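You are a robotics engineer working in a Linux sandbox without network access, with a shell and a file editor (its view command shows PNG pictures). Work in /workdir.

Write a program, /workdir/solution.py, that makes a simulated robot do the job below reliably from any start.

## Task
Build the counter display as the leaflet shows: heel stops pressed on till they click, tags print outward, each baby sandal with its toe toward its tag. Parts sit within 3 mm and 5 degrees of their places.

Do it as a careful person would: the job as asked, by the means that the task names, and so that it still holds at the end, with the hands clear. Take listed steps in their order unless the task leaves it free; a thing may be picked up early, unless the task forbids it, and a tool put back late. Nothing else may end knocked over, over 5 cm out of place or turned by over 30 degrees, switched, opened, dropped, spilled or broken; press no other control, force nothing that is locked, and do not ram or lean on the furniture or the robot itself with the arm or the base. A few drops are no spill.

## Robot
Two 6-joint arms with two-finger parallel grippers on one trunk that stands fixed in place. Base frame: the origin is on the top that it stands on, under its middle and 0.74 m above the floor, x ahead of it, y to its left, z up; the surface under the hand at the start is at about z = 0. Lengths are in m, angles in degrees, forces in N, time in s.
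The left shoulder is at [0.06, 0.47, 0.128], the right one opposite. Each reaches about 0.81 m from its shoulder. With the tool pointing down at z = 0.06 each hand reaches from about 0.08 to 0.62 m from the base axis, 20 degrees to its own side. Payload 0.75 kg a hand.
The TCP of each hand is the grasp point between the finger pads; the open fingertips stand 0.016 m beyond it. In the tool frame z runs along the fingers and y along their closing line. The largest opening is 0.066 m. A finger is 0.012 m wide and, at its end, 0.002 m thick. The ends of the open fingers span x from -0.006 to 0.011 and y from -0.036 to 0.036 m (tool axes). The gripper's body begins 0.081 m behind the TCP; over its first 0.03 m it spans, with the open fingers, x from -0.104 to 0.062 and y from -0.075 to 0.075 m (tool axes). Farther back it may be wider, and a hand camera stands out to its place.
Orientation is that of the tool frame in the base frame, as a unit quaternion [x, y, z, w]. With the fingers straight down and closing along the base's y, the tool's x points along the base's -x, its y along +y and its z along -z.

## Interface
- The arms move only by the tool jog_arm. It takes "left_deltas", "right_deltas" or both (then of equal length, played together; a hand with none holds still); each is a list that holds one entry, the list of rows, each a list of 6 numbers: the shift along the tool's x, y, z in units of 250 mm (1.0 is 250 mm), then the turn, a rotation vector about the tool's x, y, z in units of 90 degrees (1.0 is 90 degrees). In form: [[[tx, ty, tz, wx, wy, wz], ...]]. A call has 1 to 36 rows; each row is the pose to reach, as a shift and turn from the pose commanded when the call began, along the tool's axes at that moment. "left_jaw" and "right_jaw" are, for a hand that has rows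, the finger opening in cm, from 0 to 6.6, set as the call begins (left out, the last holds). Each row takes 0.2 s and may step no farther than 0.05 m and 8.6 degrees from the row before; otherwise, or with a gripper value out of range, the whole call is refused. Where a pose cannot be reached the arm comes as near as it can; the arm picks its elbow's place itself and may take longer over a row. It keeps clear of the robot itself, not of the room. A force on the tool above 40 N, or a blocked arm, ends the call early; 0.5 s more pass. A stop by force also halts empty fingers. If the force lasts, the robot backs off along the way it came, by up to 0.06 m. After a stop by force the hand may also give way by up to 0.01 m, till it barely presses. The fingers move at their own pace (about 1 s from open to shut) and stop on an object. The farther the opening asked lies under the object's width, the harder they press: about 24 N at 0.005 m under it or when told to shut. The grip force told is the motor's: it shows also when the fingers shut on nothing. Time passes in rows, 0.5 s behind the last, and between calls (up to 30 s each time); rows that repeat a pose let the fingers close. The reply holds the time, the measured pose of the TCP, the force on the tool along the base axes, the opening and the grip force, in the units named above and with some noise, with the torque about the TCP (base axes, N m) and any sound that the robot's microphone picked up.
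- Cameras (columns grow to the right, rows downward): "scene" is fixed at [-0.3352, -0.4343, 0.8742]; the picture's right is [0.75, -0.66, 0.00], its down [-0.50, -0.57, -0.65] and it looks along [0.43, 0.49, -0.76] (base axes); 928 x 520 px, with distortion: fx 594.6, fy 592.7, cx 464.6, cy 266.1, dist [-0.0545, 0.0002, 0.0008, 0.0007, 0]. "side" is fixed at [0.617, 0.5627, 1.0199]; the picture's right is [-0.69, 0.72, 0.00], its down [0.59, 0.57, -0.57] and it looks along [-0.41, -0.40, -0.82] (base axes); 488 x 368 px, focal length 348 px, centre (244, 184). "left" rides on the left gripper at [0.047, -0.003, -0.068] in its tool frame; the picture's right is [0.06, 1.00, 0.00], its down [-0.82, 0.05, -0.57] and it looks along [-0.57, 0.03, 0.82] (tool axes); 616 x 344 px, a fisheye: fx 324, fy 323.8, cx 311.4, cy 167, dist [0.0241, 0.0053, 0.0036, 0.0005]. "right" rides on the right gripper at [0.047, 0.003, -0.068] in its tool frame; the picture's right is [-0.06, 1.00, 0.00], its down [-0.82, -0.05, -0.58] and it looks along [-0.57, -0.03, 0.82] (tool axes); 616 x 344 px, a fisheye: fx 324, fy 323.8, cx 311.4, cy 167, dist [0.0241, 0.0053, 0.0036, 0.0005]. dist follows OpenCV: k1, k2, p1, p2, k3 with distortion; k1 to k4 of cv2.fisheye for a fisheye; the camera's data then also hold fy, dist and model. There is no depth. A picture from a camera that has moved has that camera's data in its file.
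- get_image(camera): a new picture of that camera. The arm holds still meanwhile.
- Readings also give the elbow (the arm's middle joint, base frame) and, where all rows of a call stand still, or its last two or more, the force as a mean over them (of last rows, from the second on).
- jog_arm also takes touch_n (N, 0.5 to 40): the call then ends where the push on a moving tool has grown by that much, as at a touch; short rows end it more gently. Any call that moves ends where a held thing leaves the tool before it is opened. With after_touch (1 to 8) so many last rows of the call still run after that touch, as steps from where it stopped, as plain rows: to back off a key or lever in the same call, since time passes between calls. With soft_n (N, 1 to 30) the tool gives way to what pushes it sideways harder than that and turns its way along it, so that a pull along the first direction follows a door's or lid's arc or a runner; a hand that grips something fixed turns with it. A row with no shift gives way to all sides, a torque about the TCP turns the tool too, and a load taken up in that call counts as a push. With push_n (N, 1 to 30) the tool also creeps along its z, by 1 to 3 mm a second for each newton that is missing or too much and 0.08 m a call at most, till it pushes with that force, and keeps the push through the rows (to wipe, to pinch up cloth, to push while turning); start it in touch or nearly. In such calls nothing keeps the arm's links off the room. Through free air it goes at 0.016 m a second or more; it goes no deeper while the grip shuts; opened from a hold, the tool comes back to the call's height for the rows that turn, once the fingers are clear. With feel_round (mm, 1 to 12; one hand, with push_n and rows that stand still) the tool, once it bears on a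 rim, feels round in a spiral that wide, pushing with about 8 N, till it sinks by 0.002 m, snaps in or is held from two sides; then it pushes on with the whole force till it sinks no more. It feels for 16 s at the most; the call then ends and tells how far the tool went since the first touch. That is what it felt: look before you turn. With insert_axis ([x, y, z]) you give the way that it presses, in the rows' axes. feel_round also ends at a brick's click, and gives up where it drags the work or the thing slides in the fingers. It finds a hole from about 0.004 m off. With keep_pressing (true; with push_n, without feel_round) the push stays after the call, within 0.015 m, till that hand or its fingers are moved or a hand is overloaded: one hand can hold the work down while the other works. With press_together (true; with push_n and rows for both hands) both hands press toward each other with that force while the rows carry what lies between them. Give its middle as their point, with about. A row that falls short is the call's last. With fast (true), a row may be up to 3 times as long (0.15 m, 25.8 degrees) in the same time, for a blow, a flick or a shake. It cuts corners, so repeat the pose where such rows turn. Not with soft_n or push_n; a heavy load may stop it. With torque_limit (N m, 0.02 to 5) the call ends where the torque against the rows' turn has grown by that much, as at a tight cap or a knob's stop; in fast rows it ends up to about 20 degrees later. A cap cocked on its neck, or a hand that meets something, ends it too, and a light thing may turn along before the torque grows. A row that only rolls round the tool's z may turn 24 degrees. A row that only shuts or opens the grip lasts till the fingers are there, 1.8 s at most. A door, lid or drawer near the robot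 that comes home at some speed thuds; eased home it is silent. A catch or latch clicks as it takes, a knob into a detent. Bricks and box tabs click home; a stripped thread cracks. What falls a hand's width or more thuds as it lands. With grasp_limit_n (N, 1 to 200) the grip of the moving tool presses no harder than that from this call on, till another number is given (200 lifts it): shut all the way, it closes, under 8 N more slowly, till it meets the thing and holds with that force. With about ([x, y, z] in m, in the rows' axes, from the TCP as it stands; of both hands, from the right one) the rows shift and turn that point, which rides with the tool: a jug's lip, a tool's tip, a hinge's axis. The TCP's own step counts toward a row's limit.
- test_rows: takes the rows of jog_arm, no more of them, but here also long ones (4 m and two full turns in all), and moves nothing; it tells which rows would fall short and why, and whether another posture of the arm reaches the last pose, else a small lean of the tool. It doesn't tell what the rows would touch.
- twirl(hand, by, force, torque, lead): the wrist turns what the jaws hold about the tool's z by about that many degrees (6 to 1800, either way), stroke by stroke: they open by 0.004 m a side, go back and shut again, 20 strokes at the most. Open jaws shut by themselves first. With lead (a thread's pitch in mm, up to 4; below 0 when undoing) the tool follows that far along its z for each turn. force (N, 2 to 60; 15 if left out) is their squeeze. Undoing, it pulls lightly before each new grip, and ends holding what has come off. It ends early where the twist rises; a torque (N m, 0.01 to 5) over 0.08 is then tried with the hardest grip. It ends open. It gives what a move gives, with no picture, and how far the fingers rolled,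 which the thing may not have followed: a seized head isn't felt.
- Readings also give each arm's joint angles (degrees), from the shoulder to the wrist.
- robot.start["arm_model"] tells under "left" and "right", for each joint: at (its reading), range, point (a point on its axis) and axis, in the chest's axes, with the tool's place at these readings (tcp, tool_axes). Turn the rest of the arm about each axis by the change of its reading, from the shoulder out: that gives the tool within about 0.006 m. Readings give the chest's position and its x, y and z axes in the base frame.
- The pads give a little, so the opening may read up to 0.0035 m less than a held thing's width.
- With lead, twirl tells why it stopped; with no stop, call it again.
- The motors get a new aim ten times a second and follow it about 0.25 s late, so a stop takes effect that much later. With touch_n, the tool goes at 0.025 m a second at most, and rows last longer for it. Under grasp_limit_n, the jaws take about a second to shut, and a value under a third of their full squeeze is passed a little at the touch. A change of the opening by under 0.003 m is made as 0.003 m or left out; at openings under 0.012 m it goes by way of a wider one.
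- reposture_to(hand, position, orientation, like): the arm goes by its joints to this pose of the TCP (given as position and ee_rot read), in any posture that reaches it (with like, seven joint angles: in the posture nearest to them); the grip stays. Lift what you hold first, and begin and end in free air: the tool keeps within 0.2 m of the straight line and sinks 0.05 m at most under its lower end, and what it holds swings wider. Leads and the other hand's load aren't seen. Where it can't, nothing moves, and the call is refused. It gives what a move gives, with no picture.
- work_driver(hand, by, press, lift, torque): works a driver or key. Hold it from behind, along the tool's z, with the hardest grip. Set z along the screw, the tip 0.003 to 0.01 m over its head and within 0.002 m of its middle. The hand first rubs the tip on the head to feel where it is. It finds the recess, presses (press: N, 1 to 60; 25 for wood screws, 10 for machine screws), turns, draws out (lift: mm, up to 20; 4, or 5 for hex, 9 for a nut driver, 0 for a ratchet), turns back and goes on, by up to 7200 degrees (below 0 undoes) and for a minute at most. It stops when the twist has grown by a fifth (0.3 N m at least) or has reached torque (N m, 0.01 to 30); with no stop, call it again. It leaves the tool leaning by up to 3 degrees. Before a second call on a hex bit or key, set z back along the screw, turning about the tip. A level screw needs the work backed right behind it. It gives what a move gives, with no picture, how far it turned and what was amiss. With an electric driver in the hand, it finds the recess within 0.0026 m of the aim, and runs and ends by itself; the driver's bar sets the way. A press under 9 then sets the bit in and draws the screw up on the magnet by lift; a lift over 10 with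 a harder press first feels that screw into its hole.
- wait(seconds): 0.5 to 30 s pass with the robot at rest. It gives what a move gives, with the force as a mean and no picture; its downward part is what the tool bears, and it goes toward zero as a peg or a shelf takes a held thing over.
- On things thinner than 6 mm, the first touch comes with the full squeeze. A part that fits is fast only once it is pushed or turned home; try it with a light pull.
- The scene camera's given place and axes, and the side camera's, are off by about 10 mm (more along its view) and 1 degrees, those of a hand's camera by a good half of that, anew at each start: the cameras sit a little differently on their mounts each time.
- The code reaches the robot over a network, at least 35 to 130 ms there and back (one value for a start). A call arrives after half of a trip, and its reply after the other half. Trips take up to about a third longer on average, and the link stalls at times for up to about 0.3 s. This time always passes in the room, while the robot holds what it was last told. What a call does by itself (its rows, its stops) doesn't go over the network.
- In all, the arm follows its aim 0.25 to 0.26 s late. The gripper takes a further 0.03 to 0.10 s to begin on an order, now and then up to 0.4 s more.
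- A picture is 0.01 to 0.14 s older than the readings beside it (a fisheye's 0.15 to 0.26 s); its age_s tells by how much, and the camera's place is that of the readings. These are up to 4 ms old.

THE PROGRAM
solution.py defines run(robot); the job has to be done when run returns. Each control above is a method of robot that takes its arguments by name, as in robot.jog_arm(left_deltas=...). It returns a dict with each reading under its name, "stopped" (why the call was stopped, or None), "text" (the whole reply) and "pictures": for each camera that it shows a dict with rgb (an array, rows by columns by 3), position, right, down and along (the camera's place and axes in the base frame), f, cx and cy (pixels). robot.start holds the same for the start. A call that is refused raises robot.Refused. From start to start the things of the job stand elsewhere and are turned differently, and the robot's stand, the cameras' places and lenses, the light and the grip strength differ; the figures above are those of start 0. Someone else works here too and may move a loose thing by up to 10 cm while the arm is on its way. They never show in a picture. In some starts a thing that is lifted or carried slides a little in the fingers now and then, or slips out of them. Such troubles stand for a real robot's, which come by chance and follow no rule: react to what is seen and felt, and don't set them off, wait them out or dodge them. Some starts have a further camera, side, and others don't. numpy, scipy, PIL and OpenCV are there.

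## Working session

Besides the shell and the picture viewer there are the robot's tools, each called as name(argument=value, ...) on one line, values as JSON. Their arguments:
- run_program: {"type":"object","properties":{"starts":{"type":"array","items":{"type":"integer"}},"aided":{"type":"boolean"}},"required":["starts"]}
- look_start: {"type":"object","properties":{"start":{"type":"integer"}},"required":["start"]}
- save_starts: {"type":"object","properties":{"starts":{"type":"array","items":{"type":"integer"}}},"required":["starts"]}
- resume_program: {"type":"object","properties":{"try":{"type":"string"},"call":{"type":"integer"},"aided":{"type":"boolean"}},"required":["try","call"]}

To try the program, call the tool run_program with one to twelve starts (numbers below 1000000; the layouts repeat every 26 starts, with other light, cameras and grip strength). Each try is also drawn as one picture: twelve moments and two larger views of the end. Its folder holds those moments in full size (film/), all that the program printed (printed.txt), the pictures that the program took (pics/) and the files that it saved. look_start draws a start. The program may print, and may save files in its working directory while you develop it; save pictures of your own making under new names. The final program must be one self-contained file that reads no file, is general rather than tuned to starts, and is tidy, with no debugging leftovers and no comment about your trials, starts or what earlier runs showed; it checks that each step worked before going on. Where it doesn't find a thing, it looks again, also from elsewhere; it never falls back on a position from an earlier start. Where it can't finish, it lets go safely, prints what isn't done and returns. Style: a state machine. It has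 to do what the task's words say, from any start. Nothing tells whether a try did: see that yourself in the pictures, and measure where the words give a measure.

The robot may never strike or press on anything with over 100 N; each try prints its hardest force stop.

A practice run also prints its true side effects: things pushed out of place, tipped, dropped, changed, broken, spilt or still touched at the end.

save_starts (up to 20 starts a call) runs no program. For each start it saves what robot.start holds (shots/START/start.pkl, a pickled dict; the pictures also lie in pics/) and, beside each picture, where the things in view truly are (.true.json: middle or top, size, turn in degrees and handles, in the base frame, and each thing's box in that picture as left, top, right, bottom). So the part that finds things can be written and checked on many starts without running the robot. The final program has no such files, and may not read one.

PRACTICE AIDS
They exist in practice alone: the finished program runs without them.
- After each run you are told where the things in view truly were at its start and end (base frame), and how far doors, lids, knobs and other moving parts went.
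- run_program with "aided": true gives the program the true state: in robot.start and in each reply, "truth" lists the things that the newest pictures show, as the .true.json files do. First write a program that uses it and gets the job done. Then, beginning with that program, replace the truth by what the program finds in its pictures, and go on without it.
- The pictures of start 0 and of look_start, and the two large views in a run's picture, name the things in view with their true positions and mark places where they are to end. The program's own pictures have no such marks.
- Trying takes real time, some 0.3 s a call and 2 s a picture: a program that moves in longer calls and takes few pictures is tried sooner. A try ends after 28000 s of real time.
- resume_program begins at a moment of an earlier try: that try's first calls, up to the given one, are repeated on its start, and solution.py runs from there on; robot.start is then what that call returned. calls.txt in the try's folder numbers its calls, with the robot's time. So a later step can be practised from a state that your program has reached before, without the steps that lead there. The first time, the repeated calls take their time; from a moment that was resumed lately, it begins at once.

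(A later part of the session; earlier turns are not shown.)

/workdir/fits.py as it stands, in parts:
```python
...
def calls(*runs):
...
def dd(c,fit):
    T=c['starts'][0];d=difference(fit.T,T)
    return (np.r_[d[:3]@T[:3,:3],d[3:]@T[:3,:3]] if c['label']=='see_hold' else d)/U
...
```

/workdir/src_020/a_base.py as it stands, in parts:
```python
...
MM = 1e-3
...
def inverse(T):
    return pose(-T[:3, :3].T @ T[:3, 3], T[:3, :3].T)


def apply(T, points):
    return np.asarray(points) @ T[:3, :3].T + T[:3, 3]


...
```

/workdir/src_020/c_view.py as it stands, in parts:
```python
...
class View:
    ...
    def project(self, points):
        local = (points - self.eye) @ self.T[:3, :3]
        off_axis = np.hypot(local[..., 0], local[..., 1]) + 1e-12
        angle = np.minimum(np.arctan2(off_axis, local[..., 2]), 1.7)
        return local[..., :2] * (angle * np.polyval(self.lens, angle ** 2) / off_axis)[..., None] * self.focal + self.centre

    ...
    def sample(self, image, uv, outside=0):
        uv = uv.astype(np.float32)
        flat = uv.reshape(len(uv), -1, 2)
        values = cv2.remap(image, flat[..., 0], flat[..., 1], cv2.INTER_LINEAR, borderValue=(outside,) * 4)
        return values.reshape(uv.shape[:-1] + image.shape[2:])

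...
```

```bash
cd /workdir && cat lib.py fits.py cp.py t18.py; cat build.py; ls; ls dev
```

```text
import glob,pickle,json,sys,time
for _f in sorted(glob.glob('/workdir/src/[a-y]_*.py')): exec(compile(open(_f).read(),_f,'exec'))
from mont import mont
def note(*a): print(*a)
np.set_printoptions(precision=2,suppress=True,linewidth=200)
class Fake:
    def __init__(s,start): s.start=start
def start(s): return pickle.load(open(f'/workdir/shots/{s}/start.pkl','rb'))
def draw(view,outline,T,img=None,col=(255,0,0),scale=2):
    if img is None: img=cv2.resize(view.rgb.astype(np.uint8),None,fx=scale,fy=scale,interpolation=cv2.INTER_CUBIC)
    for e in outline(apply(inverse(T),view.eye)):
        for u in (view.project(apply(T,e.points))+.5)*scale-.5: cv2.circle(img,tuple(int(round(x*16)) for x in u),16,col,-1,cv2.LINE_AA,4)
    return img
def sheet(imgs,out,cols):
    from PIL import Image
    h=max(i.shape[0] for i in imgs);w=max(i.shape[1] for i in imgs);rows=-(-len(imgs)//cols)
    S=np.zeros((rows*h,cols*w,3),np.uint8)
    for k,i in enumerate(imgs):
        if i.ndim==2: i=np.dstack([i]*3)
        S[k//cols*h:k//cols*h+i.shape[0],k%cols*w:k%cols*w+i.shape[1]]=np.clip(i,0,255)
    Image.fromarray(S).save(out)
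def view_of(arm,picture):
    U,_,V=np.linalg.svd(np.c_[picture["right"],picture["down"],picture["along"]])
    return View(picture,arm,arm.chain.solve(pose(picture["position"],U@V)@inverse(arm.nominal_mount)))
def show(T): return '(%.1f %.1f %.1f | %s)'%(*(T[:3,3]*1e3),' '.join('%.2f'%a for a in Rotation.from_matrix(T[:3,:3]).as_euler('xyz',True)))
def truth(s): return json.load(open(f'/workdir/shots/{s%26}/pics/000_scene.true.json'))['things']
from PIL import Image
import os
def load(run):
    run=run if run.startswith('runs') else 'runs/'+run
    log,extra=pickle.load(open(run+'/log.pkl','rb'))
    for n in('left','right'):
        if n in log[0][2]['pictures'] and os.path.exists(f'{run}/pics/000_{n}.png'): log[0][2]['pictures'][n]['rgb']=np.array(Image.open(f'{run}/pics/000_{n}.png').convert('RGB'))
    return log,extra,run
def picture(log,run,i,name):
    p=dict(log[i][2]['pictures'][name]);fs=sorted((f for f in glob.glob(run+'/pics/*.png') if '/000_' not in f),key=lambda f:int(os.path.basename(f).split('_')[0]));k=sum(l[0]=='get_image' for l in log[:i]);k+=len(fs)-sum(l[0]=='get_image' for l in log);assert name in fs[k];p['rgb']=np.array(Image.open(fs[k]).convert('RGB'));return p
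def survey(run):
    log,extra,run=load(run);arms={n:Arm(Fake(log[0][2]),n) for n in('left','right')}
    for n,a in arms.items(): a.calibrate(extra['faults'][n] if len(extra['faults'][n])==len(FAULT_SIZE) else a.fault)
    views=[]
    for i,n,q,tag in extra['views']:
        j=max(j for j in range(i) if log[j][0]!='get_image');arms[n].take(log[j][2]);v=View(picture(log,run,i,n),arms[n],arms[n].q);v.tag=tag;v.index=i
        if 'shapes' in extra: v.robot_shape=[Solid(*x) for x in extra['shapes'][len(views)]]
        views.append(v)
    return views,arms,extra
def mosaic(views,z=0.0):
    S=[]
    for v in views:
        im,c=from_above(v,v.rgb,z);d=norm(GRID-v.eye);c=c&(v.eye[2]/d>.5)
        S.append(np.where(c[...,None],im,np.nan))
    import warnings;warnings.simplefilter('ignore')
    return np.nan_to_num(np.nanmedian(S,0))[::-1,::-1]
for _f in glob.glob('/workdir/v/[abc].png'): os.remove(_f)
def fit_shape(views,make,T,p,free,pose_prior,reaches=(6,3,2,2),occluders=None,psig=None,verbose=True):
    """make(p)->outline(eye); p dict; per view small pose slack"""
    p=dict(p);p0=dict(p)
    for reach in reaches:
      for rep in range(2):
        n=6+len(free);H=np.zeros((n,n));g=np.zeros(n);res=[];exp=0
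        for v in views:
            eye=apply(inverse(T),v.eye);E=make(p)(eye);P=np.vstack([e.points for e in E])
            occ=occluders(p,T) if callable(occluders) else occluders
            m=v.match(E,T,reach,occ);exp+=m.expected
            if not len(m.points): continue
            idx=np.argmin(norm(m.points[:,None]-P[None]),1)
            miss,J=m.misses(T);cols=[]
            for k in free:
                q=dict(p);q[k]+=1e-5;P2=np.vstack([e.points for e in make(q)(eye)])
                cols.append(((v.project(apply(T,P2[idx]))-v.project(apply(T,P[idx])))*m.normal).sum(1)/1e-5)
            Jv=J[:,:3];J=np.c_[J,np.array(cols).reshape(len(free),-1).T] if free else J
            s=np.zeros(3)
            for it in range(3):
                r=miss+Jv@s;w=m.weights/(1+(r/(.3*reach+.1))**2)/.36
                A=Jv.T@(Jv*w[:,None])+np.eye(3)/(.4*MM)**2;s=-np.linalg.solve(A,Jv.T@(w*miss))
            C=J.T@(Jv*w[:,None]);H+=J.T@(J*w[:,None])-C@np.linalg.solve(A,C.T);g+=J.T@(w*(miss+Jv@s));res+=list(miss+Jv@s)
        H[:6,:6]+=pose_prior
        for i,k in enumerate(free): sg=(psig or {}).get(k,3*MM);H[6+i,6+i]+=sg**-2;g[6+i]+=(p[k]-p0[k])*sg**-2
        d=-np.linalg.solve(H,g);T=nudged(T,d[:6])
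        for i,k in enumerate(free): p[k]+=d[6+i]
    sd=np.sqrt(np.diag(np.linalg.inv(H)))
    if verbose: print(show(T),'n',len(res),'of %.0f'%exp,'med %.2f'%np.median(np.abs(res)),' '.join('%s=%.2f±%.2f'%(k,p[k]*1e3,sd[6+i]*1e3) for i,k in enumerate(free)))
    return T,p
def crop(view,c,r,scale=4,outline=None,T=None,occ=None):
    u=view.project(np.array(c,float));big=cv2.resize(view.rgb,None,fx=scale,fy=scale,interpolation=cv2.INTER_CUBIC).clip(0,255)
    big=(255*(big/255)**.7).astype(np.uint8)
    if outline is not None:
        for e in outline(apply(inverse(T),view.eye)):
            W=apply(T,e.points)
            if occ is not None and len(W): W=W[~occ.hides(view.eye,W)]
            for w in (view.project(W)+.5)*scale-.5: cv2.circle(big,tuple(int(round(x*16)) for x in w),20,(0,255,255),-1,cv2.LINE_AA,4)
    big=cv2.copyMakeBorder(big,*[r*scale*2]*4,cv2.BORDER_CONSTANT);a=((u+r)*scale).astype(int).clip(0,None)
    return big[a[1]:a[1]+2*r*scale,a[0]:a[0]+2*r*scale]
def true_things(s,things=None):
    """[(kind,T)] from truth; colours by listing order"""
    out=[];n={'article tag':0,'baby sandal':0}
    for t in things or truth(s):
        nm=t['name'];c=np.array(t['centre'])*[1,1,0];T=pose(c,rot_z((t['yaw']+90)*DEG))
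        if nm.endswith('post'): k=[p for p in POSTS if p.name==nm][0]
        elif nm=='display shelf': k=SHELF
        elif nm=='heel stop': k=STOP
        elif nm in n: k=(TAGS if 'tag' in nm else SANDALS)[n[nm]];n[nm]+=1
        else: continue
        out.append((k,T))
    return out
SURVEYS=['009_start0','009_start1']+['010_start%d'%k for k in(2,4,9,12,14,21)]
exec(open('lib.py').read())
np.set_printoptions(precision=1,suppress=True,linewidth=200,sign=' ',floatmode='fixed')
K={k.name:k for k in POSTS+[SHELF,STOP]+TAGS+SANDALS};U=np.repeat([MM,DEG],3)
def calls(*runs):
    out=[]
    for run in (os.path.basename(r) for p in runs for r in sorted(glob.glob('runs/'+p))):
        log,extra,path=load(run);arms={n:Arm(Fake(log[0][2]),n) for n in('left','right')}
        for n,a in arms.items(): a.calibrate(extra['faults'][n])
        views={}
        for c in extra.get('calls') or pickle.load(open(path+'/fits.pkl','rb')):
            if c['label']=='release': continue
            def get(c=c,log=log,extra=extra,path=path,arms=arms,views=views):
                if c['view'] not in views:
                    i,n,q,_=extra['views'][c['view']];arms[n].opening=c['opening'];views[c['view']]=View(picture(log,path,i,n),arms[n],q)
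                return views[c['view']]
            c['v']=get;c['run']=run;c['k']=K[c['kind']];c['fit']=Fit(*c['fit']);c['space']=c['occ'] and Space([Solid(*s) for s in c['occ']]);out.append(c)
    return out
def outline_of(c):
    if c['label']=='see_hold': return partial(in_frame,c['k'].outline,c['hold'])
    if c['label'] in('confirm','verify'): return c['k'].outline
    return plate_outline if c['outline']=='plate_outline' else getattr(SHELF,c['outline'])
def refit(c): return best_fit(c['v'](),outline_of(c),c['starts'],c['prior'],c['widest'],c['space'],c['k'].roughness if c['label'] in('see_hold','confirm','verify') else 0)
def dd(c,fit):
    T=c['starts'][0];d=difference(fit.T,T)
    return (np.r_[d[:3]@T[:3,:3],d[3:]@T[:3,:3]] if c['label']=='see_hold' else d)/U
def line_(c,fit): return '%s v%d %s %s %.0f/%.0f %s  was %.0f/%.0f %s'%(c['run'][-7:],c['view'],c['label'],c['kind'],fit.matched,fit.expected,dd(c,fit),c['fit'].matched,c['fit'].expected,dd(c,c['fit']))
"""exec this; job=restore(run,call) gives the Job of a checkpoint, offline, with the present src"""
exec(open('/workdir/lib.py').read())
exec(compile(open('/workdir/src/z_job.py').read(),'z_job.py','exec'))
_r=open('/workdir/dev/recorder.py').read()
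exec(_r[_r.index('def note_move'):_r.index('def checkpoint')]);REC=None
def note_fit(label,view,outline,fit,T0,local=False): print(label,'%.0f/%.0f'%(fit.matched,fit.expected),difference(fit.T,T0)/np.repeat([MM,DEG],3))
def restore(run,call): return Un(open('/workdir/runs/%s/cp/%d.pkl'%(run,call),'rb')).load()
def recorded_views(run,job,idx):
    log,extra,path=load(run);out=[]
    for k in idx:
        i,n,q,_=extra['views'][k];arm=[a for a in job.arms if a.name==n][0];j=max(j for j in range(i) if log[j][0]!='get_image');arm.opening=log[j][2][n+'_gripper_width']
        v=View(picture(log,path,i,n),arm,q);v.robot_shape=[Solid(*x) for x in extra['shapes'][k]];v.index=k;out.append(v)
    return out
exec(open('fits.py').read())
C=calls('019_*')
S=[c for c in C if c['kind']=='heel stop' and c['label'] in('confirm','verify') and not(c['view']==94 and '6' in c['run'])]
for p in [(9.85,.8,8.3),(9.6,.8,8.3),(9.6,.8,8.6),(9.6,1.5,8.6),(9.4,.8,8.6),(9.4,.8,8.3),(9.7,1.5,8.3),(9.6,0,8.5),(9.7,.8,8.8)]:
    SP[:]=np.array(p)*MM;F=[refit(c) for c in S];z=np.array([f.T[2,3]/MM if c['label']=='confirm' else dd(c,f)[2] for c,f in zip(S,F)]);m=np.array([c['label']=='confirm' for c in S])
    print(p,'support %.2f min %.2f'%(np.mean([support(f) for f in F]),min(support(f) for f in F)),'z confirm %.1f±%.1f verify %.1f±%.1f'%(z[m].mean(),z[m].std(),z[~m].mean(),z[~m].std()))
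S=[c for c in C if 'tag' in c['kind'] and c['label'] in('confirm','verify') and (c['view']<135 or '5' in c['run'])]
for p in [(0,0,0),(.1,.1,.1),(.2,.2,.2),(.3,.3,.3),(.1,.3,.1),(.2,.4,.2),(.4,.4,.4)]:
    TP=np.array(p)*MM;F=[refit(c) for c in S];z=np.array([f.T[2,3]/MM if c['label']=='confirm' else dd(c,f)[2] for c,f in zip(S,F)]);m=np.array([c['label']=='confirm' for c in S])
    print(p,'support %.2f min %.2f'%(np.mean([support(f) for f in F]),min(support(f) for f in F)),'z confirm %.1f±%.1f verify %.1f±%.1f'%(z[m].mean(),z[m].std(),z[~m].mean(),z[~m].std()))
for k in POSTS+[SHELF]+SANDALS:
    S=[c for c in C if c['k'] is k and c['label']=='confirm' and c['starts'][0][2,3]<.01];print(k.name,np.array([refit(c).T[2,3]/MM for c in S]))
"""build.py dev [K=V | file.py ...] | final"""
import glob,sys,re,base64,zlib
mode=sys.argv[1] if len(sys.argv)>1 else 'dev'
s=''.join(open(f).read() for f in sorted(glob.glob('/workdir/src/[a-z]_*.py')))
if mode=='final': s=''.join(l for l in s.splitlines(True) if not l.rstrip().endswith('# dev'))
else: s+='\n\n'+open('/workdir/dev/recorder.py').read()+'\n'+'\n'.join(open(a).read() if a.endswith('.py') else a for a in sys.argv[2:])
open('/workdir/solution.py','w').write(s.rstrip('\n')+'\n')
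compile(s,'solution.py','exec');print(len(s.splitlines()),'lines')
ba1.pkl
build.py
cp.py
dev
e1.py
e2.py
e3.py
ed.py
fits.py
lib.py
mont.py
old
pics
recal.py
replay.py
runs
shots
solution.py
src
src_012
src_016
src_019
src_020
src_brace
start0
t1.py
t10.py
t11.py
t12.py
t13.py
t14.py
t15.py
t16.py
t17.py
t18.py
t2.py
t20.py
t21.py
t3.py
t4.py
t5.py
t6.py
t7.py
t8.py
t9.py
v
m1.py
m2.py
recorder.py
x1.py
x2.py
x3.py
x4.py
```

```bash
cd /workdir && cat src/g_*.py src/h_*.py
```

```text
# ---------------------------------------------------------------- calibration on the plate and the fingers

CELL = 0.004
GRID = np.stack(np.meshgrid(np.arange(-0.08, 0.76, CELL), np.arange(-0.8, 0.8, CELL), [0.0], indexing="ij"), -1)[:, :, 0]
PLATE_FREEDOM = np.array([1.0, 1.0, 0.3 * MM, 0.03 * DEG, 0.03 * DEG, 3.0])
Sighting = namedtuple("Sighting", "arm q seen information of_plate")


def from_above(view, image, z, depth=None):
    """The image as it would lie on a level plane at this height, and where that plane is in view."""
    uv = view.project(GRID + Z * z)
    clear = view.is_clear(uv)
    if depth is not None:
        clear &= view.sample(depth, uv) > norm(GRID + Z * z - view.eye)
    return view.sample(image, uv), clear


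def stencil(half_x, half_y, yaw, size):
    cells = np.stack(np.meshgrid(*[np.arange(-size, size + 1) * CELL] * 2, indexing="ij"), -1) @ rot_z(yaw)[:2, :2]
    return np.clip((np.array([half_x, half_y]) - abs(cells)) / CELL + 0.5, 0, 1).prod(-1).astype(np.float32)


def plate_guesses(view):
    """Poses at which a light, plain patch of the plate's size lies in the picture, the likeliest first."""
    light, clear = from_above(view, cv2.GaussianBlur(view.feature("light"), (0, 0), 1.5), PLATE_TOP)
    clear = clear.astype(np.float32)
    bright = clear * np.clip(1 + (light - np.percentile(light[clear > 0], 93)), 0, 1).astype(np.float32)
    guesses = []
    for yaw in np.arange(-90, 90, 10) * DEG:
        inner = stencil(0.11, 0.125, yaw, 55)
        ring = stencil(0.14, 0.155, yaw, 55) - stencil(0.12, 0.135, yaw, 55)
        score = sum(sign * cv2.filter2D(bright, -1, kernel) / (cv2.filter2D(clear, -1, kernel) + 0.3 * kernel.sum())
                    for sign, kernel in ((1, inner), (-1, ring)))
        at = np.unravel_index(np.argmax(score), score.shape)
        guesses += [(score[at], pose(GRID[at], rot_z(yaw + turn))) for turn in (0, np.pi)]
    return [T for _, T in sorted(guesses, key=lambda guess: -guess[0])]


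class Calibration:
    """Estimates both arms' faults and the plate's pose from all sightings together."""

    def __init__(self, arms):
        self.arms, self.sightings, self.plate = arms, [], None
        count = len(FAULT_SIZE)
        self.columns = {arm: slice(6 + k * count, 6 + (k + 1) * count) for k, arm in enumerate(arms)}
        self.prior = np.diag(np.r_[PLATE_FREEDOM, FAULT_SIZE, FAULT_SIZE] ** -2.0)
        self.information = self.prior

    @staticmethod
    def weakened(information, shift, turn):
        """The information left when the pose itself is only good to these deviations."""
        return np.linalg.inv(np.linalg.inv(information + spread(1.0, 1.0)) + np.linalg.inv(spread(shift, turn)))

    def see_fingers(self, view):
        fits = [fit_outline([view], lambda eye: finger_outline(view.opening), view.tool @ pose(shift),
                            spread(8 * MM, DEG), (32, 16, 8, 4, 2), masked=False)
                for shift in itertools.product(*[(0, -8 * MM, 8 * MM)] * 3)]
        fit = max(fits, key=lambda fit: fit.matched)
        if support(fit) > 0.8:
            self.add(view, fit, 0.5 * MM, 0.4 * DEG, False)
        return support(fit) > 0.8

    def see_plate(self, view, occluders):
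        """Adds a sighting of the plate if it shows well in the view."""
        known = any(s.of_plate and s.arm is view.arm for s in self.sightings)
        guesses = [self.plate] if known else plate_guesses(view)[:8]
        fits = [fit_outline([view], plate_outline, T, spread(0.02, 3 * DEG), reaches, occluders)
                for T in guesses for reaches in ((20, 12, 6, 3, 2, 2), (10, 6, 3, 2, 2), (4, 2, 2))]
        fit = max(fits, key=lambda fit: fit.matched)
        if fit.matched < 60 or support(fit) < 0.75:
            return False
        if self.plate is None:
            self.plate = pose(fit.T[:3, 3] * [1, 1, 0], rot_z(heading(fit.T)))
        self.add(view, fit, 0.3 * MM, 0.07 * DEG, True)
        return True

    def add(self, view, fit, shift, turn, of_plate):
        axes = np.kron(np.eye(2), fit.T[:3, :3])
        information = axes.T @ self.weakened(fit.information, shift, turn) @ axes
        self.sightings.append(Sighting(view.arm, view.q, inverse(view.T) @ fit.T, information, of_plate))
        self.solve()
        view.refresh()

    def terms(self, sighting):
        """A sighting's miss and its slopes by all unknowns, along the seen thing's own axes."""
        arm = sighting.arm

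        def seen():
            return (arm.camera(sighting.q) if sighting.of_plate else arm.mount) @ sighting.seen
        slopes = np.zeros((6, len(self.prior)))
        slopes[:, :6] = -np.eye(6) * sighting.of_plate
        slopes[:, self.columns[arm]] = arm.slopes(seen)
        axes = np.kron(np.eye(2), seen()[:3, :3].T)
        return axes @ difference(seen(), self.plate if sighting.of_plate else np.eye(4)), axes @ slopes

    def solve(self):
        for _ in range(3):
            level = np.zeros(6) if self.plate is None else difference(self.plate, pose(self.plate[:3, 3] * [1, 1, 0], rot_z(heading(self.plate))))
            information, pull = self.prior.copy(), self.prior @ np.concatenate([level] + [arm.fault for arm in self.arms])
            for sighting in self.sightings:
                miss, slopes = self.terms(sighting)
                weight = sighting.information
                if sighting is not self.sightings[-1]:
                    weight = weight / (1 + miss @ weight @ miss / 50)
                information += slopes.T @ weight @ slopes
                pull += slopes.T @ weight @ miss
            step = -np.linalg.solve(information, pull)
            if self.plate is not None:
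                self.plate = nudged(self.plate, step[:6])
            for arm in self.arms:
                arm.calibrate(arm.fault + step[self.columns[arm]])
            self.information = information
            if abs(step).max() < 1e-3:
                break

    def forecast(self, view):
        """What a sighting of the plate in a view yet to be taken would add to the information."""
        edges = plate_outline(apply(inverse(self.plate), view.eye))
        points, along = np.vstack([e.points for e in edges]), np.vstack([e.along for e in edges])
        uv = view.project(apply(self.plate, points))
        normal = unit(view.project(apply(self.plate, points + 1e-4 * along)) - uv) @ [[0, 1], [-1, 0]]
        clear = view.is_clear(uv + 10 * normal) & view.is_clear(uv - 10 * normal)
        if clear.mean() < 0.6:
            return None
        slope = Match(view, points[clear], uv[clear], normal[clear], None, None, None).misses(self.plate)[1]
        slopes = self.terms(Sighting(view.arm, view.q, inverse(view.T) @ self.plate, None, True))[1]
        slopes = np.kron(np.eye(2), self.plate[:3, :3]) @ slopes
        return slopes.T @ self.weakened(slope.T @ slope / 0.64, 0.3 * MM, 0.07 * DEG) @ slopes

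    def best_viewpoints(self, arm, router, count):
        """Joint angles from which further sightings of the plate tell the most about an arm."""
        random, options = np.random.default_rng(1), []
        for _ in range(6000):
            R = rot_z(random.uniform(-np.pi, np.pi)) @ rot(np.r_[random.uniform(-0.6, 0.6, 2), 0]) @ DOWN
            T = pose(self.plate[:3, 3] + np.r_[random.uniform(-0.3, 0.3, 2), random.uniform(0.17, 0.34)], R)
            camera = apply(inverse(T @ arm.nominal_mount), self.plate[:3, 3])
            q = arm.joints(T) if camera[2] > 0.8 * norm(camera) and camera[1] < 0 else None
            if q is not None and len(options) < 70 and router.gap(q) > 0.03:
                gain = self.forecast(arm.preview(q))
                options += [(q, gain)] * (gain is not None)
        chosen, information = [], self.information
        for _ in range(min(count, len(options))):
            q, gain = options.pop(int(np.argmax([np.linalg.slogdet(information + gain)[1] for _, gain in options])))
            chosen, information = chosen + [q], information + gain
        return chosen


def in_order(start, stops):
    """The joint angles ordered into a short tour."""
    tour, stops = [start], list(stops)
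    while stops:
        tour.append(stops.pop(int(np.argmin([(abs(q - tour[-1]) * [2, 2, 2, 1, 1, 1]).max() for q in stops]))))
    return tour[1:]


# ---------------------------------------------------------------- the room

LEAFLET_HALF_WIDTH, LEAFLET_HALF_DEPTH = 0.21, 0.097
PARTS_ZONE = box((-1, -1, 0), (1, 1, 0.125))
LEAFLET_ZONE = box((0.5, -1, 0), (1, 1, 0.3))


def leaflet_solids():
    """The leaning card and the room that its prop takes, in a frame on the table under their middle."""
    half = LEAFLET_HALF_WIDTH
    return placed(pose(-X * 0.101, rot_y(28.5 * DEG)), [box((0, -half, 0), (0.05, half, 0.297))]) + [
        box((x, -half, 0), (LEAFLET_HALF_DEPTH, half, top)) for x, top in ((-0.06, 0.07), (-0.01, 0.16), (0.04, 0.26))]


class Room:
    """Where the table was seen bare. Walls are taken to stand wherever the table seen so far ends."""

    def __init__(self):
        self.bare, self.seen, self.covered = np.zeros((3,) + GRID.shape[:2])
        self.back, self.left, self.right = 0.6, 0.57, -0.57
        self.leaflet = None

    def walls(self):
        return [box((self.back, -2, 0), (2, 2, 2)), box((-2, self.left, 0), (2, 2, 2)), box((-2, -2, 0), (2, self.right, 2))]

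    def leaflet_solids(self):
        return [] if self.leaflet is None else placed(self.leaflet, leaflet_solids())

    def solids(self):
        return self.walls() + (self.leaflet_solids() or [LEAFLET_ZONE])

    @staticmethod
    def is_steep(view, points):
        distance = norm(points - view.eye)
        return (distance < 0.55) & (view.eye[2] > 0.62 * distance)

    def add(self, view):
        table, clear = from_above(view, view.feature("table"), 0.0, view.depth_image(Space(view.robot_shape), 0.01))
        clear &= view.eye[2] > 0.3 * norm(GRID - view.eye)
        self.seen += clear
        self.bare += clear * table
        inner = cv2.erode(clear.astype(np.uint8), np.ones((11, 11), np.uint8)) > 0
        self.covered += inner & self.is_steep(view, GRID)
        bare = cv2.morphologyEx((self.bare > 0.7).astype(np.uint8), cv2.MORPH_OPEN, np.ones((7, 7), np.uint8))
        _, labels, stats, _ = cv2.connectedComponentsWithStats(bare)
        cells = GRID[(bare > 0) & (stats[labels, cv2.CC_STAT_AREA] > 500) & (GRID[..., 0] > 0.05)]
        if len(cells) > 500:
            x, y = np.sort(cells[:, 0]), np.sort(cells[:, 1])
            self.back, self.left, self.right = max(0.6, x[-20]), max(0.57, y[-20]), min(-0.57, y[20])

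    def find_leaflet(self, plate):
        """Fits the leaflet's footprint to the gap in the bare table beyond the plate."""
        bare = np.minimum(self.bare, 1).astype(np.float32)
        taken = ((self.seen > 0) - bare).astype(np.float32)
        ahead = GRID[..., 0] > plate[0, 3] + 0.15
        best = []
        for yaw in np.arange(-20, 21, 2) * DEG:
            inner = stencil(LEAFLET_HALF_DEPTH, LEAFLET_HALF_WIDTH, yaw, 66)
            ring = stencil(LEAFLET_HALF_DEPTH + 0.016, LEAFLET_HALF_WIDTH + 0.016, yaw, 66) - inner
            rim = inner - stencil(LEAFLET_HALF_DEPTH - 0.016, LEAFLET_HALF_WIDTH - 0.016, yaw, 66)
            score = (cv2.filter2D(bare, -1, ring - 2 * inner) + 0.3 * cv2.filter2D(taken, -1, rim)) / ring.sum() * ahead
            at = np.unravel_index(np.argmax(score), score.shape)
            best.append((score[at], pose(GRID[at], rot_z(yaw))))
        score, T = max(best, key=lambda entry: entry[0])
        self.leaflet = T if score > 0.5 else None
        return score

    def wanted(self, plate):
        """Spots on the table where a part could lie, and what a further view of each is worth."""
        spots, covered = GRID[::6, ::6].reshape(-1, 3), self.covered[::6, ::6].ravel()
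        keep = ((spots[:, 0] > -0.03) & (spots[:, 0] < self.back + 0.02) & (spots[:, 1] < self.left + 0.02)
                & (spots[:, 1] > self.right - 0.02))
        taken = TRUNK + placed(plate, PLATE_SOLIDS[:1]) + self.leaflet_solids()
        keep &= Space(taken).distances(spots + Z * 0.01).min(0) > 0.015
        return spots[keep], np.array([1.0, 0.35, 0.05, 0.0])[np.minimum(covered[keep], 3).astype(int)]


def lookouts(arm):
    """Joint angles from which an arm could look down from high above the table."""
    views = []
    for bearing in np.arange(-45, 121, 15) * DEG:
        for radius, z, tilt in ((0.2, 0.28, 15), (0.2, 0.22, 40), (0.3, 0.28, 15), (0.4, 0.28, 15), (0.36, 0.3, 0), (0.45, 0.32, -15)):
            for roll in (0, -60, 60) if bearing < 20 * DEG else (0,):
                q = arm.joints(perch(arm, bearing, radius, z, tilt * DEG) @ pose(turn=rot_z(roll * DEG)))
                if q is not None:
                    views.append(q)
    return views


def shown(arm, q, spots, space):
    """Which spots a picture from these joint angles would show well."""
    view = arm.preview(q)
    uv = view.project(spots[:, None] + 0.02 * np.array([X, -X, Y, -Y, 2 * Z]))
    return view.is_clear(uv).all(1) & Room.is_steep(view, spots) & ~space.hides(view.eye, spots + Z * 0.01)
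```

```bash
cd /workdir && cat > t22.py <<'E'
exec(open('fits.py').read())
C=calls('019_*','02*')
S=[c for c in C if 'sandal' in c['kind'] and c['label'] in('confirm','verify','see_hold')]
for k,c in enumerate(S):
    v=c['v']();T=c['fit'].T@c['hold'] if c['label']=='see_hold' else c['fit'].T
    print(k,c['run'],c['view'],c['label'],c['kind'],'%.0f/%.0f'%(c['fit'].matched,c['fit'].expected),dd(c,c['fit']),'eye',apply(inverse(T),v.eye)/MM,'lum %.0f'%np.median(v.sample(v.rgb,v.project(apply(T,c['k'].sole*[.8,.5,1])))))
E
python3 t22.py
```

```text
Traceback (most recent call last):
  File "/workdir/t22.py", line 2, in <module>
    C=calls('019_*','02*')
  File "<string>", line 7, in calls
  File "/workdir/src/e_arm.py", line 27, in __init__
    self.first_picture = robot.start["pictures"][name]
                         ~~~~~~~~~~~~~~~~~~~~~~~^^^^^^
KeyError: 'left'
```

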